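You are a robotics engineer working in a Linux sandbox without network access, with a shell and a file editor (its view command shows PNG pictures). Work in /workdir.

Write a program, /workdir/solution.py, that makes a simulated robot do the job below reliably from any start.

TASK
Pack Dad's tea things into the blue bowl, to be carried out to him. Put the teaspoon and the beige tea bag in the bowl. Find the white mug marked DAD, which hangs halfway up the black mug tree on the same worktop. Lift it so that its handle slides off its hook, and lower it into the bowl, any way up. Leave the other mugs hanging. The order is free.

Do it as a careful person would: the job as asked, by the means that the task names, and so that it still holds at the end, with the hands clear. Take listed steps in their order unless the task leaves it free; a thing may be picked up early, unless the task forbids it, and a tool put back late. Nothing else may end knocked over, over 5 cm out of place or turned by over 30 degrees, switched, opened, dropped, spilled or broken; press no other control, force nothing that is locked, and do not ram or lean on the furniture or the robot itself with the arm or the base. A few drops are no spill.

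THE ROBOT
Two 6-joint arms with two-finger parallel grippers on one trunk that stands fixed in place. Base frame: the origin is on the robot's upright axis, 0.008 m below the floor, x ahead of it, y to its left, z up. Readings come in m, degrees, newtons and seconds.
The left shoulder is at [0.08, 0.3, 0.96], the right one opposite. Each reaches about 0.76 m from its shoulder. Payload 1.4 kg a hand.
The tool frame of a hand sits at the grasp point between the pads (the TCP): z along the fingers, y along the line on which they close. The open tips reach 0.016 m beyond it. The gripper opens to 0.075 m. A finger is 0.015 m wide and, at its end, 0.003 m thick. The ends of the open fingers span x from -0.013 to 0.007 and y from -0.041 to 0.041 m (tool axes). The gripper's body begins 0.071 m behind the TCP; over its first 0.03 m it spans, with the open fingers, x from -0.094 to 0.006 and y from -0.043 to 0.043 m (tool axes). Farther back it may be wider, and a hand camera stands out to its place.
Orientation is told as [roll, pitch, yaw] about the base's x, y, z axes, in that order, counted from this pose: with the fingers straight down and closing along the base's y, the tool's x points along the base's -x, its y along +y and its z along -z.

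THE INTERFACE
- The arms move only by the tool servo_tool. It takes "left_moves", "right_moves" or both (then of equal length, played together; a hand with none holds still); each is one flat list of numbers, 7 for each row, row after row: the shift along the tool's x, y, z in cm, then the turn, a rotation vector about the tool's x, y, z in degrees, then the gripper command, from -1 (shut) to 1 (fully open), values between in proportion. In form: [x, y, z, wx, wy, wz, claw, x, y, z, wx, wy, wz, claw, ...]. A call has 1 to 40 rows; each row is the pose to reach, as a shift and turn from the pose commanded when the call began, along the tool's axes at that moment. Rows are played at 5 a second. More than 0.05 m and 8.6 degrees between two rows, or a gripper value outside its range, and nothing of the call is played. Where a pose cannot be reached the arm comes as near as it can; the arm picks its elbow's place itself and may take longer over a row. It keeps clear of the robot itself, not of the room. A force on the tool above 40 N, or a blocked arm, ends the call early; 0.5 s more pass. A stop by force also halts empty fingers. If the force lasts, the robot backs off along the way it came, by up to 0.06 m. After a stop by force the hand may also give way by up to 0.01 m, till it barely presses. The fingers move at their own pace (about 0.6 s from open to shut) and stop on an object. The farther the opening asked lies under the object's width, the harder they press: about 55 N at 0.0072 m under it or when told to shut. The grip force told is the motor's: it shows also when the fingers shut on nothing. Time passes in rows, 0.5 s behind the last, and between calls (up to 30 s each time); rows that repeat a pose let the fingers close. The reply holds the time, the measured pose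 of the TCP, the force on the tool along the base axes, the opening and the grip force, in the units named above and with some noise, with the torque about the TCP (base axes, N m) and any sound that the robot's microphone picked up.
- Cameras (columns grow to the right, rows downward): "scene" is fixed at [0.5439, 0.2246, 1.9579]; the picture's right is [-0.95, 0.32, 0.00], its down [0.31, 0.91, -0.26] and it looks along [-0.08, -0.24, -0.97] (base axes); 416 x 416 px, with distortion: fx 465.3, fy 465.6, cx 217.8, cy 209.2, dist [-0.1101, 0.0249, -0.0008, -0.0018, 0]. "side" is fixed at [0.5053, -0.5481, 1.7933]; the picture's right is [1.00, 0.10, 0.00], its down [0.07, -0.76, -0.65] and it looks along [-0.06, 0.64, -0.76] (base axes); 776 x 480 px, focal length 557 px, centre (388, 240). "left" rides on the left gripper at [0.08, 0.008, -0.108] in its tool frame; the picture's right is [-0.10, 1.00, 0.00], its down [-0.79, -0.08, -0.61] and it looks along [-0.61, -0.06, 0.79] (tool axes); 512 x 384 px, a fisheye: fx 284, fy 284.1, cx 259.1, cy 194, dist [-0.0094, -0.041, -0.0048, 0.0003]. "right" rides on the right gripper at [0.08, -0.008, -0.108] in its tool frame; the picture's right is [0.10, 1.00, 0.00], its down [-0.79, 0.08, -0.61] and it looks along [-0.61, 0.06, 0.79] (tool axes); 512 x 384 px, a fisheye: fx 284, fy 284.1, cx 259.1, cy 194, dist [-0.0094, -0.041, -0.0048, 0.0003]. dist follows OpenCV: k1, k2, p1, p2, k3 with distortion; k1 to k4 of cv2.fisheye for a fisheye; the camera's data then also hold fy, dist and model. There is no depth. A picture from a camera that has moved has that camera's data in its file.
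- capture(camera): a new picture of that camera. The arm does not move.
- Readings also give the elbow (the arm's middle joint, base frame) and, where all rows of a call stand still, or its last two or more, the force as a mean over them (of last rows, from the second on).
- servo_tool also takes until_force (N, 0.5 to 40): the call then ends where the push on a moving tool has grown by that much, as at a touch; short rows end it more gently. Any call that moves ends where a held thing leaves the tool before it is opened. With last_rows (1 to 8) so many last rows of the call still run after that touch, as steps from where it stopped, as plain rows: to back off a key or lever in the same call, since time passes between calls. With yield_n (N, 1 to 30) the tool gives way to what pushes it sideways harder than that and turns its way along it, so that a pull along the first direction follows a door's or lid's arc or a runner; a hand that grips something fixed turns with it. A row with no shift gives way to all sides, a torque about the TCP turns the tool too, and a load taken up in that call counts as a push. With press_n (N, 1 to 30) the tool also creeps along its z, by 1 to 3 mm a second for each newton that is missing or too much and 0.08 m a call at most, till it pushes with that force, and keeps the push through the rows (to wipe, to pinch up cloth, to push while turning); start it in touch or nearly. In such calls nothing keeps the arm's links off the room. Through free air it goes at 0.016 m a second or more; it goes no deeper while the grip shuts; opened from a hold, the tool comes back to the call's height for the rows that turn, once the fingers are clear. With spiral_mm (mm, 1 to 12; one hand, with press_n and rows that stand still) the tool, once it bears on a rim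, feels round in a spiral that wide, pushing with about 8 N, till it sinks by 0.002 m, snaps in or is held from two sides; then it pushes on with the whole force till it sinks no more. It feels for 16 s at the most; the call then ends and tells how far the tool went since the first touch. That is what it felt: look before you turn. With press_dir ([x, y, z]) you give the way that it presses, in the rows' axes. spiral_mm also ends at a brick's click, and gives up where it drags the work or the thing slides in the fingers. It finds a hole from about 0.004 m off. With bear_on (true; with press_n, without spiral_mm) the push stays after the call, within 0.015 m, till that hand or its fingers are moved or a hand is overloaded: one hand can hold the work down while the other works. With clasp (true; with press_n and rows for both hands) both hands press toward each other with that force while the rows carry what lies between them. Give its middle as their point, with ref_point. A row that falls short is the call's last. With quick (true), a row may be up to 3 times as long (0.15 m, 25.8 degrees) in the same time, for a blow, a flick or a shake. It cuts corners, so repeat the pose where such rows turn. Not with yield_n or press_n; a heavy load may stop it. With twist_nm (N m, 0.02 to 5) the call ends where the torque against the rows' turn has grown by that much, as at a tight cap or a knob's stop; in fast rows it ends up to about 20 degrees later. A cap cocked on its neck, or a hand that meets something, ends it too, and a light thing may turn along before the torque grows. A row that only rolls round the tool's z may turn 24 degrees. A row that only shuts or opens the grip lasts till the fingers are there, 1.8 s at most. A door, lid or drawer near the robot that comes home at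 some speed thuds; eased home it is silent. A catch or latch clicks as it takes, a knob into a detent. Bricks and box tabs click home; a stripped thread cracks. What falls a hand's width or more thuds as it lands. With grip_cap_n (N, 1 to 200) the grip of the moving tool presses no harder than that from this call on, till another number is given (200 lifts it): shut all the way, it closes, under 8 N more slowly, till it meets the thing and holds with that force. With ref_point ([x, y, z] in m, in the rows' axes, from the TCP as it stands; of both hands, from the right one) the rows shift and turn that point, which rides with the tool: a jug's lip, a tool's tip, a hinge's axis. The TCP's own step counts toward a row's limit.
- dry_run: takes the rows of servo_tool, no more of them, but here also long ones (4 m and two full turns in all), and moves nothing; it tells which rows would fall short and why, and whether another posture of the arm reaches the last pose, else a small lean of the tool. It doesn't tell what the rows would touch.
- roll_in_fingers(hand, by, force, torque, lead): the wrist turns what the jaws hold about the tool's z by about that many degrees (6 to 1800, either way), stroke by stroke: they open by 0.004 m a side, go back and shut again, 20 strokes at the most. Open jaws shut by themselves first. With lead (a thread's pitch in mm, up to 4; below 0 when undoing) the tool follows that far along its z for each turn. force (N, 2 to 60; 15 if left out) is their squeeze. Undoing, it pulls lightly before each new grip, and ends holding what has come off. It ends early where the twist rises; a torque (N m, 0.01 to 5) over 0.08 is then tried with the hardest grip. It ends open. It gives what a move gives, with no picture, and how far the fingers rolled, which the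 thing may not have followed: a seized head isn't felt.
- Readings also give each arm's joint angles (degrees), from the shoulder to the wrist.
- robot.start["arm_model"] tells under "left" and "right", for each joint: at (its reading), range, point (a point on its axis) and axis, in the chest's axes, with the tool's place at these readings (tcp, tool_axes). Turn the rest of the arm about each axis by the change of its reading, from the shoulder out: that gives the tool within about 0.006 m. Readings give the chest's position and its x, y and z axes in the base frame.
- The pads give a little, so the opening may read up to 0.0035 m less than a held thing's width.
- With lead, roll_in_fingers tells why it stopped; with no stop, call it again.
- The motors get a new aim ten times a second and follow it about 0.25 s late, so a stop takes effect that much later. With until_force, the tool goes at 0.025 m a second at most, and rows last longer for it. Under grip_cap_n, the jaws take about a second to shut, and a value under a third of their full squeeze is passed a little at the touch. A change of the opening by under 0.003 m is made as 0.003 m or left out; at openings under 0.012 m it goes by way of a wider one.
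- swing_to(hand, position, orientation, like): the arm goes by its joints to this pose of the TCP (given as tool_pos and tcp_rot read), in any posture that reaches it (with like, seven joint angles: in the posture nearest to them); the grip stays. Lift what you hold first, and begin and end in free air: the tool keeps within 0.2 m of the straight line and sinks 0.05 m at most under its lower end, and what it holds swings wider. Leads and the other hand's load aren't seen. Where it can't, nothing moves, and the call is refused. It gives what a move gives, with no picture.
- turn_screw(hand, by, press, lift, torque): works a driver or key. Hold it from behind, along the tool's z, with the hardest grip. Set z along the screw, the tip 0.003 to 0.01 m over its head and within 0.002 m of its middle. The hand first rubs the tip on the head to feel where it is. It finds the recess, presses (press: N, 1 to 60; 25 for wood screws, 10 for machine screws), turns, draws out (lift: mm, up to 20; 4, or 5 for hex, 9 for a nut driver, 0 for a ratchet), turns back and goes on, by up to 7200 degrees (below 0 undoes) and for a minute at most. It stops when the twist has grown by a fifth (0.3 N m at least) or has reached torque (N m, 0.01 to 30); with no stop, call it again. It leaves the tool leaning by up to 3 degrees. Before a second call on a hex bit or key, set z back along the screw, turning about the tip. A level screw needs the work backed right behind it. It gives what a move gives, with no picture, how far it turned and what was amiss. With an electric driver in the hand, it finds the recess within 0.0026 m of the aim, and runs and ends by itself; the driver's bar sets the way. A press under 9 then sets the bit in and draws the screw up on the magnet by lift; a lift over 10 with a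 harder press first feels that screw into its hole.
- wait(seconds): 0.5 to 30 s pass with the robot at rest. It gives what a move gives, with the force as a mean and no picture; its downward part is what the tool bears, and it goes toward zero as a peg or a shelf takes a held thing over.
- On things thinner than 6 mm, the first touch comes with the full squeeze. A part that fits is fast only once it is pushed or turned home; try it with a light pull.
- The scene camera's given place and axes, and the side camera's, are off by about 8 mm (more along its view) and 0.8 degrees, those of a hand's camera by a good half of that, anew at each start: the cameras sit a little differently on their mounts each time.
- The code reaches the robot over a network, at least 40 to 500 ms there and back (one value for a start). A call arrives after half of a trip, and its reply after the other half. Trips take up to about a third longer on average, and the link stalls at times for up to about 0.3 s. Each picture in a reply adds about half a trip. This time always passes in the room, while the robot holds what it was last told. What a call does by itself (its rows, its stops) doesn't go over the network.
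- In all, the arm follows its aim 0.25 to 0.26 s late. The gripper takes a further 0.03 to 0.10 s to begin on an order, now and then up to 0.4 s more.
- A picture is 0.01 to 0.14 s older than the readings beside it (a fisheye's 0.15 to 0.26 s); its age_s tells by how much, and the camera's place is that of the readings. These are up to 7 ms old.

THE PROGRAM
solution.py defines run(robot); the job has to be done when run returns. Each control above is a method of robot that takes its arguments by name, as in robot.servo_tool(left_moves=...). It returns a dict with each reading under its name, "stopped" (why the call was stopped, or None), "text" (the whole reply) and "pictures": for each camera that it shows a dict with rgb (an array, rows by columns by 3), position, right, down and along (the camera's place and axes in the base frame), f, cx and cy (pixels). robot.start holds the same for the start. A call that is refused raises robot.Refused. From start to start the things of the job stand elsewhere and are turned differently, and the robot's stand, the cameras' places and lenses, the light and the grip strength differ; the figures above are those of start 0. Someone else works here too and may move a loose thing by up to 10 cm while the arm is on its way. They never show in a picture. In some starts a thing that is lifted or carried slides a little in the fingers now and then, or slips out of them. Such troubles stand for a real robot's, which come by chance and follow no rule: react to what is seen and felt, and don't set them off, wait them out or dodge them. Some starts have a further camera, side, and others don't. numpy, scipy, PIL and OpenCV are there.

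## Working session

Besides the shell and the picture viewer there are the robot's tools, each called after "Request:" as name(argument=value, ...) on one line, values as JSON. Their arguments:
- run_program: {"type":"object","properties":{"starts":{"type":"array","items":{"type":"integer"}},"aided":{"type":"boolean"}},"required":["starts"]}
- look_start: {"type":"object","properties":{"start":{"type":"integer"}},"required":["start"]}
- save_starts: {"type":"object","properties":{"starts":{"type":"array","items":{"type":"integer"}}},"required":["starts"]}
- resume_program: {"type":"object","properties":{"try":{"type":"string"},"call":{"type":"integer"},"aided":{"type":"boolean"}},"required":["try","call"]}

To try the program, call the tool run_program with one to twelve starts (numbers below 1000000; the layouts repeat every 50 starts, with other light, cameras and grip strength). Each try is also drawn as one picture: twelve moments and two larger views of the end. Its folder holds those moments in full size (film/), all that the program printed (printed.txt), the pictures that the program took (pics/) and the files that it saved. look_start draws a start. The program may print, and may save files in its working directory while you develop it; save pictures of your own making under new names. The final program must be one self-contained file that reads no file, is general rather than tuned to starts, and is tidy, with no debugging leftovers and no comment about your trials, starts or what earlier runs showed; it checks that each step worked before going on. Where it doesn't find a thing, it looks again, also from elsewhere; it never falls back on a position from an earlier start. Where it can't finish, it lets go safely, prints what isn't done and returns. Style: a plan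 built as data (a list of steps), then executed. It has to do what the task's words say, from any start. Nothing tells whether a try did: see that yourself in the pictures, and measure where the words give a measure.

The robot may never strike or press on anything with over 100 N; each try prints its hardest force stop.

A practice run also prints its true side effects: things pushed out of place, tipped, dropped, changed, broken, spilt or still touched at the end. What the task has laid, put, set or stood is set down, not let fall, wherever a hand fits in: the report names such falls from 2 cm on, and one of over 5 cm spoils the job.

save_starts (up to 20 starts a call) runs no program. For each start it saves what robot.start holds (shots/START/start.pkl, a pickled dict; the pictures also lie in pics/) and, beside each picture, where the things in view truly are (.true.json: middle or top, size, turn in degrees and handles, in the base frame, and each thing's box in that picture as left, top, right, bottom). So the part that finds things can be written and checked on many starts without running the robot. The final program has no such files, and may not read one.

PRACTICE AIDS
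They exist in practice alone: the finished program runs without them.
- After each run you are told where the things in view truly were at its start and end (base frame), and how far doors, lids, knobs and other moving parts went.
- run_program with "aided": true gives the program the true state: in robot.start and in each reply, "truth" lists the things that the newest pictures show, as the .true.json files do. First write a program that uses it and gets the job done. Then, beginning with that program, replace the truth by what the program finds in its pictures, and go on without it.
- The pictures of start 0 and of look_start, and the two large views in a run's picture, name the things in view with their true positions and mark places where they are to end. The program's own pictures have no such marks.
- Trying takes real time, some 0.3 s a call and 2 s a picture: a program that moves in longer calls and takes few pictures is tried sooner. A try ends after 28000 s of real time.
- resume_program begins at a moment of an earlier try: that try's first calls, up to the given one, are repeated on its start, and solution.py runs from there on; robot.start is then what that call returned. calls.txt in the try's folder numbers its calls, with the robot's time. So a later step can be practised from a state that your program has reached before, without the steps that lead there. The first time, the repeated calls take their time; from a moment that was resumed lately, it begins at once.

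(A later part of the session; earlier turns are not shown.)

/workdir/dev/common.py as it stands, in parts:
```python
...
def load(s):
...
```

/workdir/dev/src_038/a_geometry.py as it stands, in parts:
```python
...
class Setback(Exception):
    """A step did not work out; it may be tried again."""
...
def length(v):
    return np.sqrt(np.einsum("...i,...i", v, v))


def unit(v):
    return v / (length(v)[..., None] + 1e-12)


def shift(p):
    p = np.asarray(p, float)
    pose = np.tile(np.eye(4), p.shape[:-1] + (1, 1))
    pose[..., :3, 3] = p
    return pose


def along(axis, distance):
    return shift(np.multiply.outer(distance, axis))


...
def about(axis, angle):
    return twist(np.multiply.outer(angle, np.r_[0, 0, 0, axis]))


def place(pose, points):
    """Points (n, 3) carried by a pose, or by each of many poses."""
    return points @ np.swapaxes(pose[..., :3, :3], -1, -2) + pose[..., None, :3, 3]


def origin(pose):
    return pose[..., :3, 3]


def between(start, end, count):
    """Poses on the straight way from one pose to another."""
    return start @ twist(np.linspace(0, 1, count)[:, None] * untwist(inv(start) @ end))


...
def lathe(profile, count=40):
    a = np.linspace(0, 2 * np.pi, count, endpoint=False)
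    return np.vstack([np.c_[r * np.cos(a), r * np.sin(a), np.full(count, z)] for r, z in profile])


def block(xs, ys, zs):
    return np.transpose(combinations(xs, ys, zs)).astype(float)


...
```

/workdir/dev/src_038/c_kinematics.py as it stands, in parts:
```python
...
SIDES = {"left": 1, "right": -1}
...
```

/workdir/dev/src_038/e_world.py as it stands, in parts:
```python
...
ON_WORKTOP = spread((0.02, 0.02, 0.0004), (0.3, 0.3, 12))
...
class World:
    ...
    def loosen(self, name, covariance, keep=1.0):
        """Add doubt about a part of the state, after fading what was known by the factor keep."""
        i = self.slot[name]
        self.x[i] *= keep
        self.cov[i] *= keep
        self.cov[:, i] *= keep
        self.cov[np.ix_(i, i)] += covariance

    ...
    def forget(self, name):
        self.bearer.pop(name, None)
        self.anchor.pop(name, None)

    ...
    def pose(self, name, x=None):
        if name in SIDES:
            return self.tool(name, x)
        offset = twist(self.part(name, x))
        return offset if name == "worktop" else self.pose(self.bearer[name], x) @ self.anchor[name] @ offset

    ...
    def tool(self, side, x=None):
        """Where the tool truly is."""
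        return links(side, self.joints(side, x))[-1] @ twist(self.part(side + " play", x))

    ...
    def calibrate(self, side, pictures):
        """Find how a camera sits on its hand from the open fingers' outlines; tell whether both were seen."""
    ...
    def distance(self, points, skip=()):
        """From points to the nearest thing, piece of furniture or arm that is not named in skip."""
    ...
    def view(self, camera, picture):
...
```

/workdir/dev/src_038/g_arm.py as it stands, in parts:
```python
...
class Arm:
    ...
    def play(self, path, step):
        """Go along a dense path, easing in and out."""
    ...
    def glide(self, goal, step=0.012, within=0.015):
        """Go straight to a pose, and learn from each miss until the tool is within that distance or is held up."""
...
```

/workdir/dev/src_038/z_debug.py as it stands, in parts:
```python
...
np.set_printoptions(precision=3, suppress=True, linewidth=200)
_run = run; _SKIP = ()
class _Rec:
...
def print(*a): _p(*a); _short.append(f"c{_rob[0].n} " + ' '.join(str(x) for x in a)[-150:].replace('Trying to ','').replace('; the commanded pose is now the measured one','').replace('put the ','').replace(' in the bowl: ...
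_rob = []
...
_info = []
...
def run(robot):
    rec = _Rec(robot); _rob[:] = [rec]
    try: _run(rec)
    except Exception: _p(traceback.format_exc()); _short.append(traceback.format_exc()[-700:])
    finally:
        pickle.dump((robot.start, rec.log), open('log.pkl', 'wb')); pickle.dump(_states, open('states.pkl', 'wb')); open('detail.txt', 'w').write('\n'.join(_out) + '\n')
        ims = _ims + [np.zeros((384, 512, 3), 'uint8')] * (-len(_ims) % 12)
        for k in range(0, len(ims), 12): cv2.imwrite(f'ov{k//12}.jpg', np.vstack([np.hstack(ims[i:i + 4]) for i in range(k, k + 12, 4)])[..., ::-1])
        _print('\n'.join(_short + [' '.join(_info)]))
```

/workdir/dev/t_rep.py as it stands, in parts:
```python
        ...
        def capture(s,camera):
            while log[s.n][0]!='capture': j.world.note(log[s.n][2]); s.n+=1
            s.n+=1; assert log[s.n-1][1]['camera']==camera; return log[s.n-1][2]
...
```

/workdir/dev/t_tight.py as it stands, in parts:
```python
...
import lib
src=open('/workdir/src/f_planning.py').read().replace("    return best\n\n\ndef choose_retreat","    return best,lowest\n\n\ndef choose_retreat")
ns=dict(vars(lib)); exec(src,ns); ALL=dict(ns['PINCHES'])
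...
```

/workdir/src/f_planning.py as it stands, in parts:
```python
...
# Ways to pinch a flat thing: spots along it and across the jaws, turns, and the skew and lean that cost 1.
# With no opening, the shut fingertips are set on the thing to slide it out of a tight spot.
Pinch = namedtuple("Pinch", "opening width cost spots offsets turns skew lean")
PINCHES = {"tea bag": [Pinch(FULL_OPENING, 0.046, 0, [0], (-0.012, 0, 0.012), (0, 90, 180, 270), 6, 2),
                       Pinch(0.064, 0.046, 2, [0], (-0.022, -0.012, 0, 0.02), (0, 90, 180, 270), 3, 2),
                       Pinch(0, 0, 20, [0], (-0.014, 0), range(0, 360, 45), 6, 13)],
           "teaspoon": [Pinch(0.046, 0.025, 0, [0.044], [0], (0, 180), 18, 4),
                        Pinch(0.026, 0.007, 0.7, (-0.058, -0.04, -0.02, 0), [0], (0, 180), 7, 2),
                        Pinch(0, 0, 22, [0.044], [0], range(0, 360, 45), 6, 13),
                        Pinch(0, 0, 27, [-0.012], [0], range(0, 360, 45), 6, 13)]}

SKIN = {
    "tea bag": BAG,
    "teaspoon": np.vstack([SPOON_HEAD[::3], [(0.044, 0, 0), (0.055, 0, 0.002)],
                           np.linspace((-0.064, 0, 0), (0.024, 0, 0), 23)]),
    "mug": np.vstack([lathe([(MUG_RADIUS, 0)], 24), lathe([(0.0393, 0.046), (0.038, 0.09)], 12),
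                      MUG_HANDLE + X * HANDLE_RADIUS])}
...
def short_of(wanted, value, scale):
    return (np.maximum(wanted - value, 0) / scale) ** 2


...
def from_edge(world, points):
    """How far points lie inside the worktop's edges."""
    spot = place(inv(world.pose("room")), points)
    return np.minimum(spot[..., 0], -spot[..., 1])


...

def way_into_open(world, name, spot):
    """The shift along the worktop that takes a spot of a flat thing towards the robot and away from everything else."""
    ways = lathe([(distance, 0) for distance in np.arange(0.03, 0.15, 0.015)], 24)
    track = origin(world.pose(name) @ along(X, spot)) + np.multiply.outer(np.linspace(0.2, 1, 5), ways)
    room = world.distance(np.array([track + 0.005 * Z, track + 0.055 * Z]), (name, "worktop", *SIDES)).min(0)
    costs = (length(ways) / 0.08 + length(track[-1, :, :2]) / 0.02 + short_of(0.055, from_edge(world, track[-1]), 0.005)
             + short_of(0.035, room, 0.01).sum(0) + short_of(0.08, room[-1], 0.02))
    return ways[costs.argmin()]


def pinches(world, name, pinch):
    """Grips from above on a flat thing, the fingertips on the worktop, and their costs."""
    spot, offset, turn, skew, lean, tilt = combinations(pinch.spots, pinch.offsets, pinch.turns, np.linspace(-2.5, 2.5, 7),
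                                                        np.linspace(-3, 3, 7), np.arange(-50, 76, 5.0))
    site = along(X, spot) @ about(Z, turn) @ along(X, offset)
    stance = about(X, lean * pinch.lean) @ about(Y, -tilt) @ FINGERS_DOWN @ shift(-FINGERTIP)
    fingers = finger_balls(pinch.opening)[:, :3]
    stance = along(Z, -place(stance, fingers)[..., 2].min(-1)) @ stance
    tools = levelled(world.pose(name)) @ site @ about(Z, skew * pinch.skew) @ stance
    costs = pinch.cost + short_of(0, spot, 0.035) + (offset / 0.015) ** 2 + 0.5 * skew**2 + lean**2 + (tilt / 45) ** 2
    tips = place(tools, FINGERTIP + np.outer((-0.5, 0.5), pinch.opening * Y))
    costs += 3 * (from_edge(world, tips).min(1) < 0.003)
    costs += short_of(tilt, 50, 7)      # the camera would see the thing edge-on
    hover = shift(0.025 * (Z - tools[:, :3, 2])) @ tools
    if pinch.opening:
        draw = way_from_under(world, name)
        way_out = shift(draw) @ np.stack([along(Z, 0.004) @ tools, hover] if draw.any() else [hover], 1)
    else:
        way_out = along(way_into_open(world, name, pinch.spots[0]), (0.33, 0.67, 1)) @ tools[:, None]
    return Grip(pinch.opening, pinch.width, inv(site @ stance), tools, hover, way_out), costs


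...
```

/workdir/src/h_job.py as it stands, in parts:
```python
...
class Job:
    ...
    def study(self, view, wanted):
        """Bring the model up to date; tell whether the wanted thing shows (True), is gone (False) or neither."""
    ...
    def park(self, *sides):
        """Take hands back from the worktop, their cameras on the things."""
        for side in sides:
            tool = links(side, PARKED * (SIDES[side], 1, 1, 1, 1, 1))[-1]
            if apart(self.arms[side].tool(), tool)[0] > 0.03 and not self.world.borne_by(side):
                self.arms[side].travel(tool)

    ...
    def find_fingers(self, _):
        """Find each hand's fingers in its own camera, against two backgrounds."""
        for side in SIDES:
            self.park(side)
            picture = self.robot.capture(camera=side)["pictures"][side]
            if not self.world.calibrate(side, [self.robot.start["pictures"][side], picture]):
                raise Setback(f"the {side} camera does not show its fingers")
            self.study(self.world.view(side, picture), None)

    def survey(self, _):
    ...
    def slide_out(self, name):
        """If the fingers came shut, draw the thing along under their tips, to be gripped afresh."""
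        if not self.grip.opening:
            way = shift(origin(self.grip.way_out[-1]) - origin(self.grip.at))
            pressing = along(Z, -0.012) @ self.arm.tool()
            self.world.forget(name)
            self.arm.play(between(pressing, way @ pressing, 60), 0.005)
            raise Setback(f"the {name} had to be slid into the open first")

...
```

View /workdir/runs/039_start428/film.png

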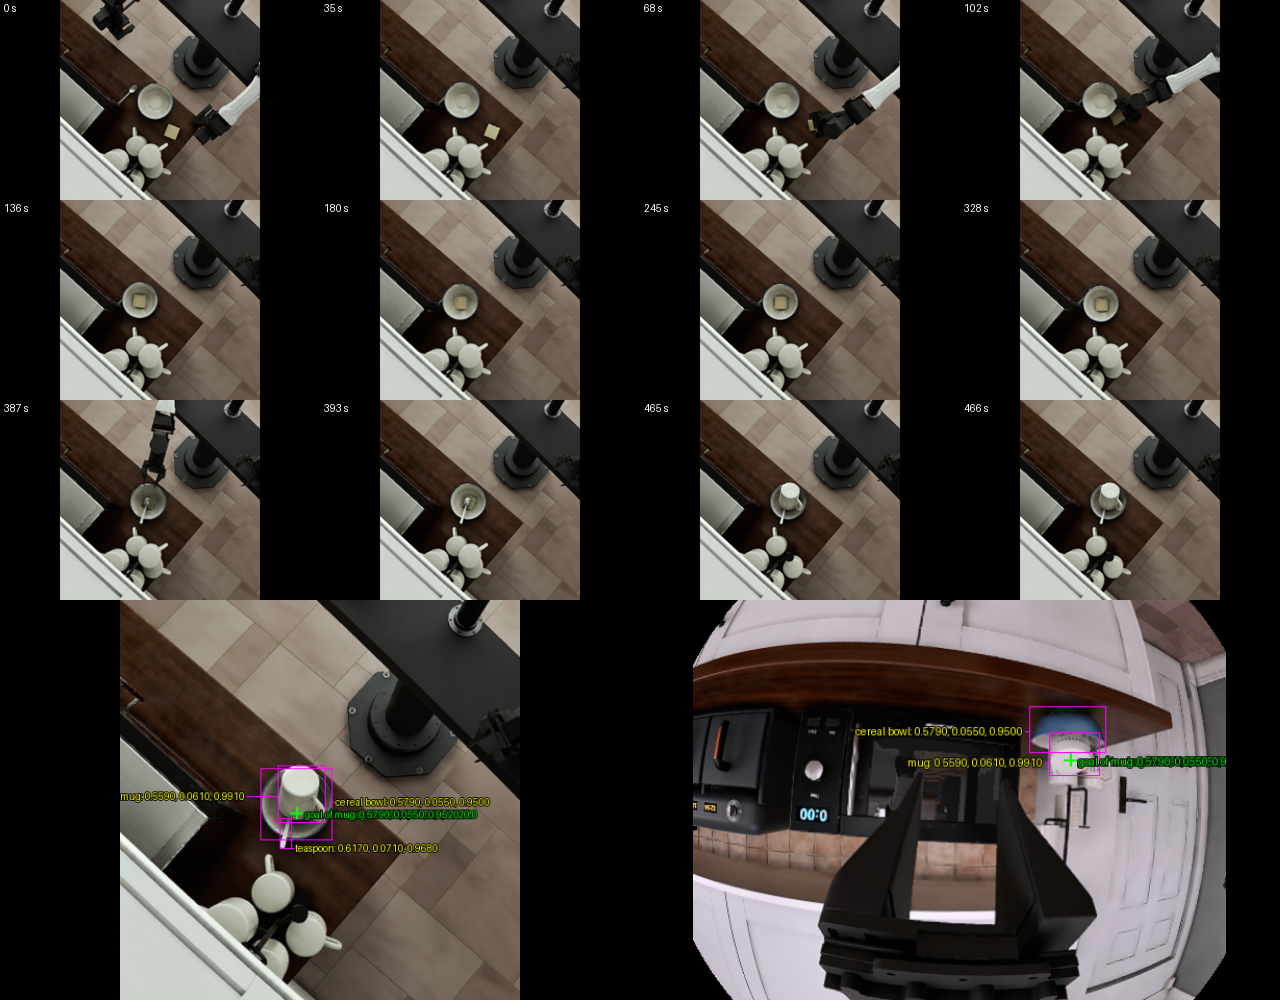

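```bash
cd /workdir && python3 - <<'E'
s=open('src/f_planning.py').read()
a=s.index('def way_into_open'); b=s.index('def pinches')
s=s[:a]+'''def way_into_open(world, name, spot):
    """The clear shift along the worktop that brings a spot of a flat thing nearer, with room around it."""
    ways = lathe([(distance, 0) for distance in np.arange(0.03, 0.15, 0.015)], 24)
    track = shift(np.multiply.outer(np.linspace(0.2, 1, 5), ways)) @ world.pose(name)
    spots, skin = place(track, block([spot], [0], (0.005, 0.055))), place(track, SKIN[name])
    room = world.distance(spots, (name, "worktop", *SIDES)).min(-1)
    gaps = world.distance(skin, (name, "worktop", "room", *SIDES)).min(-1)
    inside = np.minimum(from_edge(world, spots[-1, :, 0]), from_edge(world, origin(track[-1])))
    costs = (length(ways) / 0.08 + length(spots[-1, :, 0, :2]) / 0.02 + short_of(0.055, inside, 0.005)
             + short_of(0.08, room[-1], 0.02) + (short_of(0.035, room, 0.01) + short_of(0.008, gaps, 0.004)).sum(0))
    return ways[costs.argmin()]


'''+s[b:]
open('src/f_planning.py','w').write(s)
E
sed -i "s/_run = run; _SKIP = ()/_run = run; _SKIP = ('tea bag',)/" src/z_debug.py; ./mk; sed -n 44,56p runs/038_start460/calls.txt | tr '\n' ';'; cd dev; python3 tight.py
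```

```text
44 88.4 s capture;45 91.5 s servo_tool;46 91.6 s capture;47 94.5 s servo_tool;48 96.9 s servo_tool;49 101.9 s servo_tool;50 102.0 s capture;51 102.8 s capture;52 105.7 s servo_tool;53 105.8 s capture;54 108.2 s servo_tool;55 108.3 s capture;56 110.6 s servo_tool;22 0 0 R tilt  45 lean   0 q [23, 50, 39, 46, 2, 2]
23 1 0 R tilt  46 lean -13 q [12, 48, 44, 52, -31, -53]
24 3 0 R tilt  42 lean -13 q [12, 52, 34, 63, -30, -59]
28 1 0 R tilt  35 lean  26 q [22, 59, 27, 61, -15, 109]
38 2 0 R tilt  51 lean -26 q [12, 65, 16, 51, -17, -49]
10 -1 0 R tilt  42 lean -13 q [28, 53, 33, 53, -11, -32]
40 1 0 L tilt  51 lean  26 q [-13, 63, 18, 51, 21, 53]
40 2 0 L tilt  51 lean  26 q [-13, 60, 25, 52, 28, 60]
```

Request:
resume_program(try="038_start460", call=49, aided=true)

```text
start 460: the program ran to its end; ended at 102 s after 0 calls; force stops 0; side effects: none; picture: runs/040_start460/film.png
truly, at the start (base frame, m): teaspoon middle [0.639, -0.123, 0.913], turned 144.0 degrees; cereal bowl middle [0.545, 0.086, 0.94], turned -87.0 degrees; tea bag middle [0.57, 0.233, 0.913], turned -22.0 degrees; mug middle [0.671, 0.213, 1.101], turned 168.0 degrees; microwave stop button middle [0.661, -0.412, 0.957], slid to -0.0 (shut 0.0, open 0.002); microwave start button middle [0.663, -0.456, 0.957], slid to -0.0 (shut 0.0, open 0.002); microwave door middle [0.667, -0.194, 1.053], turned to 0.0 degrees (shut 0.0, open 100.0); microwave time dial middle [0.653, -0.434, 1.058], turned to 0.0 degrees (shut 0.0, open 330.0); mug middle [0.719, 0.271, 0.986], turned 113.0 degrees; mug middle [0.701, 0.132, 0.986], turned -127.0 degrees; mug tree middle [0.75, 0.196, 1.117], turned -87.0 degrees
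truly, at the end (base frame, m): teaspoon middle [0.637, -0.023, 0.913], turned 145.0 degrees; cereal bowl middle [0.545, 0.086, 0.94], turned -87.0 degrees; tea bag middle [0.545, 0.086, 0.92], turned -44.0 degrees; mug middle [0.671, 0.213, 1.101], turned 168.0 degrees; microwave door middle [0.667, -0.194, 1.053], turned to 0.0 degrees (shut 0.0, open 100.0); microwave time dial middle [0.653, -0.434, 1.058], turned to 0.0 degrees (shut 0.0, open 330.0)
truly, parts that move: microwave stop button slides from 0 (shut) to 2 (open) mm: -0 at the start, -0 to -0 on the way, -0 at the end; microwave start button slides from 0 (shut) to 2 (open) mm: -0 at the start, -0 to -0 on the way, -0 at the end; microwave door turns from 0 (shut) to 100 (open) degrees: 0 at the start, 0 to 0 on the way, 0 at the end; microwave time dial turns from 0 (shut) to 330 (open) degrees: 0 at the start, 0 to 0 on the way, 0 at the end; microwave turntable turns from 0 (shut) to 90 (open) degrees: 0 at the start, 0 to 0 on the way, 0 at the end; pan cupboard door turns from 0 (shut) to 108 (open) degrees: 0 at the start, 0 to 0 on the way, 0 at the end
Traceback (most recent call last):
  File "solution.py", line 1766, in run
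    try: _run(rec)
         ~~~~^^^^^
  File "solution.py", line 1680, in run
    job = Job(robot)
  File "solution.py", line 1261, in __init__
    self.world = World(robot.start)
                 ~~~~~^^^^^^^^^^^^^
  File "solution.py", line 561, in __init__
    self.mount[side] = self.told_mount[side] = inv(tool) @ View(side, start["pictures"][side]).told
                                                                      ~~~~~~~~~~~~~~~~~^^^^^^
KeyError: 'left'
```

```bash
cd /workdir && python3 - <<'E'
s=open('src/z_debug.py').read()
s=s.replace("    rec = _Rec(robot); _rob[:] = [rec]\n","""    rec = _Rec(robot); _rob[:] = [rec]
    if 'left' not in rec.start.get('pictures', {}): rec.start = dict(rec.start, pictures={c: robot.capture(camera=c)['pictures'][c] for c in ('scene', 'left', 'right')})
""").replace("pickle.dump((robot.start,","pickle.dump((rec.start,")
open('src/z_debug.py','w').write(s)
E
./mk
```

```text
(no output)
```

Request:
resume_program(try="038_start460", call=49, aided=true)

```text
start 460: the program ran to its end; ended at 126 s after 33 calls; force stops 0; side effects: none; picture: runs/041_start460/film.png
truly, at the start (base frame, m): teaspoon middle [0.639, -0.123, 0.913], turned 144.0 degrees; cereal bowl middle [0.545, 0.086, 0.94], turned -87.0 degrees; tea bag middle [0.57, 0.233, 0.913], turned -22.0 degrees; mug middle [0.671, 0.213, 1.101], turned 168.0 degrees; microwave stop button middle [0.661, -0.412, 0.957], slid to -0.0 (shut 0.0, open 0.002); microwave start button middle [0.663, -0.456, 0.957], slid to -0.0 (shut 0.0, open 0.002); microwave door middle [0.667, -0.194, 1.053], turned to 0.0 degrees (shut 0.0, open 100.0); microwave time dial middle [0.653, -0.434, 1.058], turned to 0.0 degrees (shut 0.0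, open 330.0); mug middle [0.719, 0.271, 0.986], turned 113.0 degrees; mug middle [0.701, 0.132, 0.986], turned -127.0 degrees; mug tree middle [0.75, 0.196, 1.117], turned -87.0 degrees
truly, at the end (base frame, m): teaspoon middle [0.637, -0.023, 0.913], turned 145.0 degrees; cereal bowl middle [0.545, 0.086, 0.94], turned -87.0 degrees; tea bag middle [0.545, 0.086, 0.92], turned -44.0 degrees; mug middle [0.671, 0.213, 1.101], turned 168.0 degrees; microwave door middle [0.667, -0.194, 1.053], turned to 0.0 degrees (shut 0.0, open 100.0); microwave time dial middle [0.653, -0.434, 1.058], turned to 0.0 degrees (shut 0.0, open 330.0)
truly, parts that move: microwave stop button slides from 0 (shut) to 2 (open) mm: -0 at the start, -0 to -0 on the way, -0 at the end; microwave start button slides from 0 (shut) to 2 (open) mm: -0 at the start, -0 to -0 on the way, -0 at the end; microwave door turns from 0 (shut) to 100 (open) degrees: 0 at the start, 0 to 0 on the way, 0 at the end; microwave time dial turns from 0 (shut) to 330 (open) degrees: 0 at the start, 0 to 0 on the way, 0 at the end
c3 find the bowl and the mug tree: the right camera does not show its fingers
c6 find the bowl and the mug tree: the right camera does not show its fingers
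c9 find the bowl and the mug tree: the right camera does not show its fingers
c12 find the bowl and the mug tree: the right camera does not show its fingers
c15 find the bowl and the mug tree: the right camera does not show its fingers
c18 find the bowl and the mug tree: the right camera does not show its fingers
c21 find the bowl and the mug tree: the right camera does not show its fingers
c24 find the bowl and the mug tree: the right camera does not show its fingers
c27 find the bowl and the mug tree: the right camera does not show its fingers
c30 find the bowl and the mug tree: the right camera does not show its fingers
c30 Not done: find the bowl and the mug tree
c30 Not done: tea bag in the bowl
c30 Not done: teaspoon in the bowl
c30 Not done: lower the mug marked DAD into the bowl
c30 Not done: take the hands clear
```

```bash
cd /workdir && python3 - <<'E'
import pickle
print(pickle.load(open('runs/041_start460/log.pkl','rb'))[0]['right_width'])
def sub(f,a,b):
    s=open(f).read(); assert s.count(a)==1,(f,a,s.count(a)); open(f,'w').write(s.replace(a,b))
sub('src/z_debug.py',"rec.start = dict(rec.start, pictures","rec.start = dict(robot.servo_tool(left_moves=[0,0,0,0,0,0,1]*6, right_moves=[0,0,0,0,0,0,1]*6, grip_cap_n=200), pictures")
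sub('src/h_job.py','''against two backgrounds."""
        for side in SIDES:
            self.park(side)
            picture = self.robot.capture(camera=side)["pictures"][side]
            if not self.world.calibrate(side, [self.robot.start["pictures"][side], picture]):
                raise Setback(f"the {side} camera does not show its fingers")
            self.study(self.world.view(side, picture), None)
''','''against two or more backgrounds."""
        for side, arm in self.arms.items():
            pictures = [self.robot.start["pictures"][side]]
            self.park(side)
            for roll in (45, -90, 45):
                pictures.append(self.robot.capture(camera=side)["pictures"][side])
                if self.world.calibrate(side, pictures):
                    break
                arm.glide(arm.tool() @ about(Z, roll))
            else:
                raise Setback(f"the {side} camera does not show its fingers")
            self.study(self.world.view(side, pictures[-1]), None)
''')
E
./mk
```

```text
0.046
```

Request:
resume_program(try="038_start460", call=49, aided=true)

```text
start 460: the program ran to its end; ended at 413 s after 159 calls; force stops 0; side effects: none; picture: runs/042_start460/film.png
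truly, at the start (base frame, m): teaspoon middle [0.639, -0.123, 0.913], turned 144.0 degrees; cereal bowl middle [0.545, 0.086, 0.94], turned -87.0 degrees; tea bag middle [0.57, 0.233, 0.913], turned -22.0 degrees; mug middle [0.671, 0.213, 1.101], turned 168.0 degrees; microwave stop button middle [0.661, -0.412, 0.957], slid to -0.0 (shut 0.0, open 0.002); microwave start button middle [0.663, -0.456, 0.957], slid to -0.0 (shut 0.0, open 0.002); microwave door middle [0.667, -0.194, 1.053], turned to 0.0 degrees (shut 0.0, open 100.0); microwave time dial middle [0.653, -0.434, 1.058], turned to 0.0 degrees (shut 0.0, open 330.0); mug middle [0.719, 0.271, 0.986], turned 113.0 degrees; mug middle [0.701, 0.132, 0.986], turned -127.0 degrees; mug tree middle [0.75, 0.196, 1.117], turned -87.0 degrees
truly, at the end (base frame, m): teaspoon middle [0.576, 0.099, 0.956], turned -152.0 degrees; cereal bowl middle [0.545, 0.086, 0.94], turned -87.0 degrees; tea bag middle [0.546, 0.086, 0.92], turned -43.0 degrees; mug middle [0.52, 0.084, 0.983], turned 106.0 degrees; microwave door middle [0.667, -0.194, 1.053], turned to 0.0 degrees (shut 0.0, open 100.0); microwave time dial middle [0.653, -0.434, 1.058], turned to 0.0 degrees (shut 0.0, open 330.0)
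truly, parts that move: microwave stop button slides from 0 (shut) to 2 (open) mm: -0 at the start, -0 to -0 on the way, -0 at the end; microwave start button slides from 0 (shut) to 2 (open) mm: -0 at the start, -0 to -0 on the way, -0 at the end; microwave door turns from 0 (shut) to 100 (open) degrees: 0 at the start, 0 to 0 on the way, 0 at the end; microwave time dial turns from 0 (shut) to 330 (open) degrees: 0 at the start, 0 to 0 on the way, 0 at the end; microwave turntable turns from 0 (shut) to 90 (open) degrees: 0 at the start, 0 to 0 on the way, 0 at the end; pan cupboard door turns from 0 (shut) to 108 (open) degrees: 0 at the start, 0 to 0 on the way, 0 at the end
c40 teaspoon: the teaspoon had to be slid into the open first
c72 teaspoon: the teaspoon had to be slid into the open first
chg0.00 gap6 chg0.00 gap6 gap-3 oon:r t35 l0 s30 w21 chg0.39 dad[0.76 0.  ] mug:l t90 l0 s0 w10 gap-0 chg0.91
```

```bash
cd /workdir && cat > dev/moves.py <<'E'
import pickle,sys,numpy as np
for r in sys.argv[1:]:
    st,log=pickle.load(open(f'/workdir/runs/{r}/log.pkl','rb')); last={}; print(r)
    for i,(k,kw,L) in enumerate(log):
        for t in L.get('truth') or []:
            if t['name'] in('cereal bowl','teaspoon','tea bag'):
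                v=np.r_[t['centre'],t['yaw']/1000]
                if t['name'] not in last or np.abs(v-last[t['name']]).max()>.0025: print(f" c{i+1}",t['name'][-4:],*(v*1000).round().astype(int),end=';'); last[t['name']]=v
    print()
E
python3 dev/moves.py 042_start460; grep -n "c3[0-9] \|c4[0-9] \|c5[0-9] \|c7[12] " runs/042_start460/detail.txt | cut -c1-130
```

```text
042_start460
 c1 poon 637 -23 913 145; c1 bowl 545 86 940 -87; c1  bag 545 86 920 -44; c36 poon 641 -21 913 145; c68 poon 645 -19 913 145; c70 poon 648 -18 913 145; c72 poon 616 -37 913 175; c93 poon 614 -13 913 -156; c95 poon 565 -5 915 -156; c97 poon 549 -8 956 -156; c100 poon 572 -16 1035 -147; c102 poon 578 98 988 -152; c103 poon 578 98 985 -152; c105 poon 576 99 962 -152; c106 poon 575 98 956 -152;
33:     c30 r n2 at [ 0.596 -0.018  0.028] miss [0 0 1] 0.3 b [0.1 0.1 0.3] F [-2 -1  0] w 0.0 g 39
34:  pic14 c31 right bowl+0.86/0.4 room.0.55/0.2 spoon+0.93/0.5 |  bowl[5,-13,0] poon[0,-17,1] dad [0.76 0.  ]
35:     c32 r n2 at [ 0.596 -0.019  0.023] miss [0 0 4] 0.8 b [-0.   0.3  0.1] F [5 3 3] w 0.0 g 39
36:     c33 r n2 at [ 0.597 -0.018  0.023] miss [-1 -1  0] 0.5 b [-0.   0.3  0.1] F [7 3 2] w 0.0 g 39
37:     c34 r n2 at [ 0.598 -0.018  0.023] miss [-2 -1 -3] 0.8 b [-0.   0.3  0.1] F [8 4 2] w 0.0 g 39
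38:     c35 r n2 at [ 0.598 -0.018  0.023] miss [-2 -1 -5] 1.1 b [-0.   0.3  0.1] F [8 3 3] w 0.0 g 38
39:     c36 r n2 at [ 0.6   -0.017  0.023] miss [-4 -2 -8] 1.9 b [-0.   0.3  0.1] F [8 4 3] w 0.0 g 38
40:     c37 r n2 at [ 0.6   -0.017  0.023] miss [ -4  -2 -11] 2.1 b [-0.   0.3  0.1] F [9 4 3] w 0.0 g 39
41:     c38 r n2 at [ 0.601 -0.016  0.023] miss [ -5  -2 -14] 2.4 b [-0.   0.3  0.1] F [7 4 4] w 0.0 g 39
43:     c40 r n38 at [ 0.52  -0.097  0.016] miss [-4 -5 -6] 1.8 b [-0.   0.3  0.1] F [5 2 1] w 0.0 g 38
45:     c41 r n1 at [ 0.52  -0.097  0.016] miss [0 0 0] 0.0 b [-0.   0.3  0.1] F [6 2 0] w 0.0 g 39
46:     c42 r n9 at [ 0.501 -0.112  0.07 ] miss [ 2 -1  2] 0.3 b [-0.   0.3  0.1] F [ 0  1 -3] w 0.0 g 39
48:     c43 r n18 at [ 0.264 -0.246  0.21 ] miss [ 2  1 -1] 0.5 b [-0.   0.   0.1] F [0 1 2] w 0.0 g 39
49:  pic15 c44 scene bowl+0.98/1.0 tree+0.91/0.7 room+0.97/0.9 |  bowl[5,-13,1] dad [0.76 0.  ]
50:  pic16 c45 left bowl+0.87/1.0 tree+0.87/0.9 room+1.00/1.0 |  bowl[6,-14,0] dad [0.76 0.  ]
51:  pic17 c46 right bowl+0.82/1.0 tree+0.75/0.8 room+0.92/1.0 |  bowl[6,-14,0] dad [0.76 0.  ]
52:  pic18 c47 scene bowl+0.97/1.0 tree+0.91/0.7 room+0.97/0.9 |  bowl[6,-14,0] dad [0.76 0.  ]
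53:     c48 l n22 at [0.467 0.097 0.185] miss [ 1 -3  4] 1.0 b [0. 0. 0.] F [-4  3 -4] w 0.075 g 0
54:  pic19 c49 left bowl+0.85/1.0 tree+0.75/0.4 room+1.00/0.4 |  bowl[6,-14,0] dad [0.76 0.  ]
55:     c50 r n13 at [ 0.468 -0.199  0.182] miss [0 1 0] 0.4 b [-0.  0.  0.] F [-4 -1 -5] w 0.075 g 0
56:  pic20 c51 right bowl+0.86/1.0 tree+0.78/0.5 room+0.93/0.6 |  bowl[6,-15,0] dad [0.76 0.  ]
57:     c52 r n25 at [ 0.547 -0.072  0.088] miss [ 0 -1 -1] 0.4 b [-0.  0.  0.] F [0 0 2] w 0.075 g 0
58:  pic21 c53 right bowl+0.81/0.6 tree.0.77/0.2 room+0.66/0.4 |  bowl[5,-15,0] dad [0.76 0.  ]
59:     c54 l n24 at [0.559 0.242 0.052] miss [ 4 -3  4] 0.7 b [0. 0. 0.] F [ 1 -1 -1] w 0.075 g 0
60:  pic22 c55 left bowl+0.94/0.7 tree.0.87/0.2 room+1.00/0.3 |  bowl[5,-15,1] dad [0.76 0.  ]
61:     c56 l n17 at [0.262 0.246 0.211] miss [ 4 -1 -2] 1.0 b [0. 0. 0.] F [ 1  2 -2] w 0.075 g 0
62:     c57 r n25 at [ 0.264 -0.245  0.21 ] miss [ 1  0 -1] 0.7 b [-0.  0.  0.] F [0 1 2] w 0.075 g 0
64:     c59 r n21 at [ 0.56  -0.054  0.1  ] miss [-1 -1 -2] 0.4 b [-0.  0.  0.] F [-7 -3 -3] w 0.0 g 34
76:     c71 r n2 at [ 0.606 -0.013  0.023] miss [ -4  -4 -12] 1.9 b [0.  0.1 0.2] F [6 4 4] w 0.0 g 34
78:     c72 r n24 at [ 0.559 -0.061  0.021] miss [ -6  -5 -10] 2.4 b [0.  0.1 0.2] F [5 3 2] w 0.0 g 35
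106:  pic30 c96 right bowl+0.88/0.4 room+0.70/0.5 spoon+0.83/0.7 |  bowl[5,-14,1] poon[3,-15,1] dad [0.76 0.  ]
108:  pic31 c98 right bowl+0.68/0.7 room+0.63/0.5 spoon+0.86/0.7 |  bowl[5,-14,1] poon[4,-12,1] dad [0.76 0.  ]
110:  pic32 c99 scene bowl+0.95/1.0 tree+0.91/0.7 room+0.98/0.8 spoon+1.00/0.5 |  bowl[5,-14,1] poon[1,-14,2] dad [0.76 0.  ]
112:  pic33 c101 right bowl+0.76/1.0 tree+0.55/0.5 room.0.52/0.4 spoon+0.69/0.7 |  bowl[5,-14,1] poon[-4,-13,2] dad [0.76 0.  ]
116:  pic34 c104 right bowl+0.86/0.9 tree+0.60/0.3 room+0.68/0.4 spoon+0.61/0.8 |  bowl[5,-14,1] poon[0,-12,1] dad [0.76 0.  ]
122:  pic35 c109 scene bowl+0.97/1.0 tree+0.90/0.7 room+0.96/0.9 spoon+1.00/1.0 |  bowl[5,-14,1] poon[4,-16,7] dad [0.76 0.  ]
123:  pic36 c110 scene bowl+0.97/1.0 tree+0.90/0.7 room+0.96/0.9 spoon+1.00/1.0 |  bowl[5,-14,1] poon[4,-16,5] dad [0.76 0.  ]
126:  pic37 c111 scene bowl+0.98/1.0 tree+0.89/0.5 room+0.96/0.9 mug+0.98/1.0 spoon+1.00/1.0 |  bowl[5,-14,1] poon[4,-16,5] mug[8,
129:  pic38 c113 left bowl+0.81/0.4 tree+0.72/0.7 mug+0.86/0.9 spoon.0.55/0.7 |  bowl[5,-14,1] poon[4,-16,5] mug[9,-20,0] 
131:  pic39 c115 left tree+0.66/0.5 mug+0.93/0.9 spoon.0.82/0.2 |  bowl[5,-15,1] poon[4,-16,5] mug[9,-20,-1] 
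134:  pic40 c118 left tree+0.66/0.5 mug+0.88/0.8 |  bowl[5,-15,1] poon[4,-16,5] mug[9,-20,0] 
142:  pic41 c125 left tree+0.81/0.4 mug+0.81/0.7 |  bowl[6,-15,1] poon[4,-16,5] mug[11,-21,0] 
144:  pic42 c127 left tree.0.85/0.2 mug+0.83/0.6 |  bowl[6,-15,1] poon[4,-16,5] mug[10,-19,1] 
147:  pic43 c130 left tree.0.74/0.2 mug+0.92/0.7 |  bowl[6,-15,1] poon[4,-16,5] mug[10,-16,1] 
149:  pic44 c131 scene bowl+0.93/0.9 tree+0.86/0.6 room+0.95/0.8 mug+0.92/0.9 spoon+1.00/1.0 |  bowl[6,-15,1] poon[4,-17,5] mug[9,
151:  pic45 c133 left bowl+0.65/0.6 room.0.79/0.2 mug+0.80/0.7 spoon+0.79/0.7 |  bowl[6,-15,1] poon[5,-17,0] mug[5,-17,0] 
156:  pic46 c137 left bowl+0.63/0.7 room.0.74/0.2 mug+0.71/0.6 spoon.0.71/0.6 |  bowl[6,-15,1] poon[5,-17,0] mug[6,-15,-1] 
173:  pic47 c153 scene bowl+0.77/0.8 tree+0.86/0.6 room+0.93/0.9 mug+0.97/1.0 spoon+1.00/0.4 |  bowl[6,-15,1] poon[4,-19,0] mug[5,
174:  pic48 c154 scene bowl+0.81/0.8 tree+0.86/0.6 room+0.96/0.9 mug+0.97/1.0 spoon+1.00/0.4 |  bowl[6,-15,1] poon[4,-19,0] mug[5,
```

```bash
cd /workdir && python3 - <<'E'
def sub(f,a,b):
    s=open(f).read(); assert s.count(a)==1,(f,a,s.count(a)); open(f,'w').write(s.replace(a,b))
f='src/f_planning.py'
sub(f,"Pinch(0, 0, 20, [0], (-0.014, 0), range(0, 360, 45), 6, 13)]","*(Pinch(0, 0, 20, [0], [-0.008], [turn], 20, 13) for turn in (0, 90, 180, 270))]")
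sub(f,"""Pinch(0, 0, 22, [0.044], [0], range(0, 360, 45), 6, 13),
                        Pinch(0, 0, 27, [-0.012], [0], range(0, 360, 45), 6, 13)]}""","""*(Pinch(0, 0, 21, [spot], [0.016], [turn], 30, 13) for spot in (0.016, -0.03) for turn in (90, 270))]}""")
sub(f,"# With no opening, the shut fingertips are set on the thing to slide it out of a tight spot.","# With no opening, the shut fingertips go on the bag or behind the spoon, to slide it out of a tight spot.")
sub(f,'''def way_into_open(world, name, spot):
    """The clear shift along the worktop that brings a spot of a flat thing nearer, with room around it."""
    ways = lathe([(distance, 0) for distance in np.arange(0.03, 0.15, 0.015)], 24)
''','''def way_into_open(world, name, site):
    """The shift, back from the fingertips' site, that brings a flat thing nearer and leaves room around it."""
    ways = lathe([(distance, 0) for distance in np.arange(0.03, 0.13, 0.015)], 24)
    ways = ways[unit(ways) @ (world.pose(name) @ site)[:3, 0] < -0.6]
''')
sub(f,"place(track, block([spot], [0], (0.005, 0.055)))","place(track @ site, np.outer((0.005, 0.055), Z))")
sub(f,"    return ways[costs.argmin()]\n","    return ways[costs.argmin()], costs.min() - length(origin(world.pose(name))[:2]) / 0.02\n")
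sub(f,'''        way_out = along(way_into_open(world, name, pinch.spots[0]), (0.33, 0.67, 1)) @ tools[:, None]
''','''        draw, cost = way_into_open(world, name, site[0])
        way_out, costs = along(draw, (0.33, 0.67, 1)) @ tools[:, None], costs + cost / 2
''')
sub(f,'''    costs = (length(ways) / 0.08 + length(spots[-1, :, 0, :2]) / 0.02 + short_of''','''    costs = (length(ways) / 0.08 + ways[:, 0] / 0.02 + short_of''')
sub(f,", costs.min() - length(origin(world.pose(name))[:2]) / 0.02",", costs.min()")
f='src/h_job.py'
sub(f,"draw the thing along under their tips, to be gripped afresh.","draw the thing along with their tips, to be gripped afresh.")
sub(f,'''            self.world.forget(name)
            self.arm.play(between(pressing, way @ pressing, 60), 0.005)
''','''            self.world.loosen(name, ON_WORKTOP / 9)
            self.arm.play(between(pressing, way @ pressing, 60), 0.005)
''')
sub(f,"pressing = along(Z, -0.012) @","pressing = along(Z, -0.009) @")
f='src/z_debug.py'
sub(f,"_SKIP = ('tea bag',)","""_SKIP = (); _FORCE = ['tea bag', 'teaspoon']
_cg = choose_grip
def choose_grip(w, n, failed):
    if n not in _FORCE or failed: return _cg(w, n, failed)
    keep = PINCHES[n]; PINCHES[n] = keep[2:]
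    try:
        g = _cg(w, n, failed); _info.append(f"slide{(1000*(origin(g[1].way_out[-1])-origin(g[1].at))).round()[:2]} l{np.degrees(np.arcsin(g[1].at[2,1])):.0f}"); return g
    finally: PINCHES[n] = keep""")
E
./mk; cd dev; time python3 tight.py
```

```text
22 0 0 R tilt  46 lean -13 q [24, 56, 28, 50, 11, -7]
24 3 0 R tilt  51 lean  26 q [12, 43, 58, 29, -5, 31]
38 2 0 R tilt  61 lean -13 q [4, 63, 25, 34, -23, -29]
10 -1 0 R tilt  43 lean -26 q [27, 60, 23, 57, -14, -56]
40 1 0 L tilt  51 lean  26 q [-15, 63, 20, 48, 14, 47]
40 2 0 L tilt  57 lean -39 q [-9, 68, 13, 49, 33, -24]
real	0m14.191s
user	0m14.154s
sys	0m0.284s
```

View /workdir/dev/z.jpg

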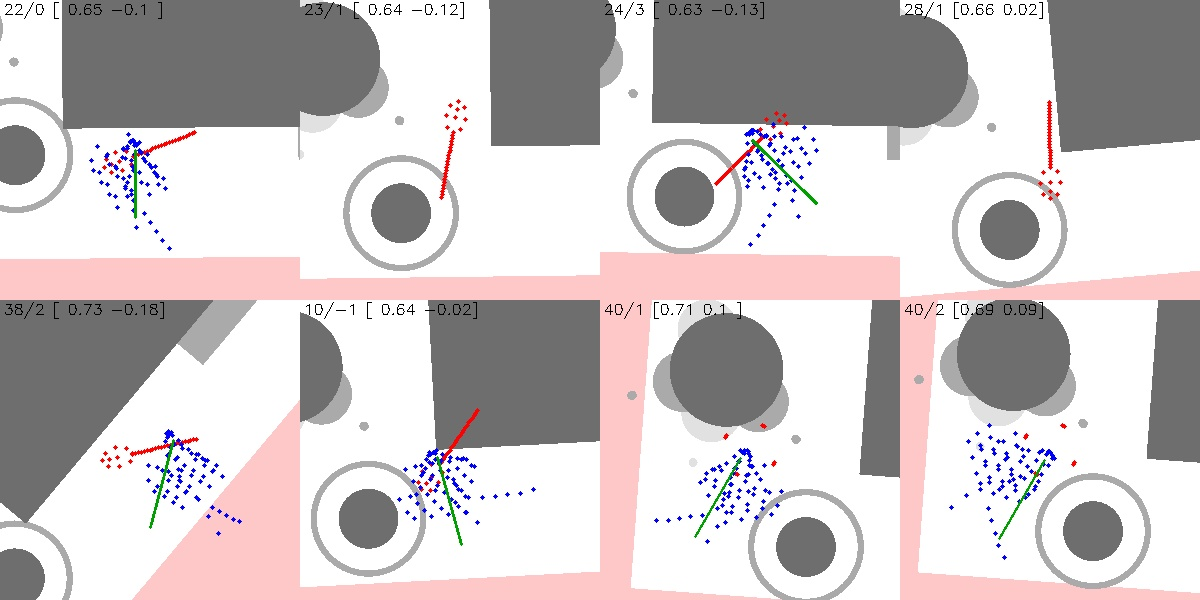

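```bash
cd /workdir && python3 - <<'E'
def sub(f,a,b):
    s=open(f).read(); assert s.count(a)==1,(f,a,s.count(a)); open(f,'w').write(s.replace(a,b))
f='src/f_planning.py'
sub(f,"""*(Pinch(0, 0, 21, [spot], [0.016], [turn], 30, 13) for spot in (0.016, -0.03) for turn in (90, 270))]}""",
"""*(Pinch(0, 0, cost, [spot], [offset], [turn], 30, 13) for turn in (90, 270) for cost, spot, offset in
                          ((21, 0.016, 0.016), (21, -0.03, 0.016), (21, 0.037, 0.024), (34, 0.044, 0.004)))]}""")
sub(f,"go on the bag or behind the spoon, to slide it","go on or behind the thing, to slide it")
E
./mk; cd dev; python3 tight.py
```

```text
22 0 0 R tilt  46 lean -13 q [24, 56, 28, 50, 11, -7]
24 3 0 R tilt  51 lean  26 q [12, 43, 58, 29, -5, 31]
38 2 0 R tilt  61 lean -13 q [4, 63, 25, 34, -23, -29]
10 -1 0 R tilt  51 lean -26 q [26, 51, 43, 40, -23, -55]
40 1 0 L tilt  51 lean  26 q [-15, 63, 20, 48, 14, 47]
40 2 0 L tilt  57 lean -39 q [-9, 68, 13, 49, 33, -24]
```

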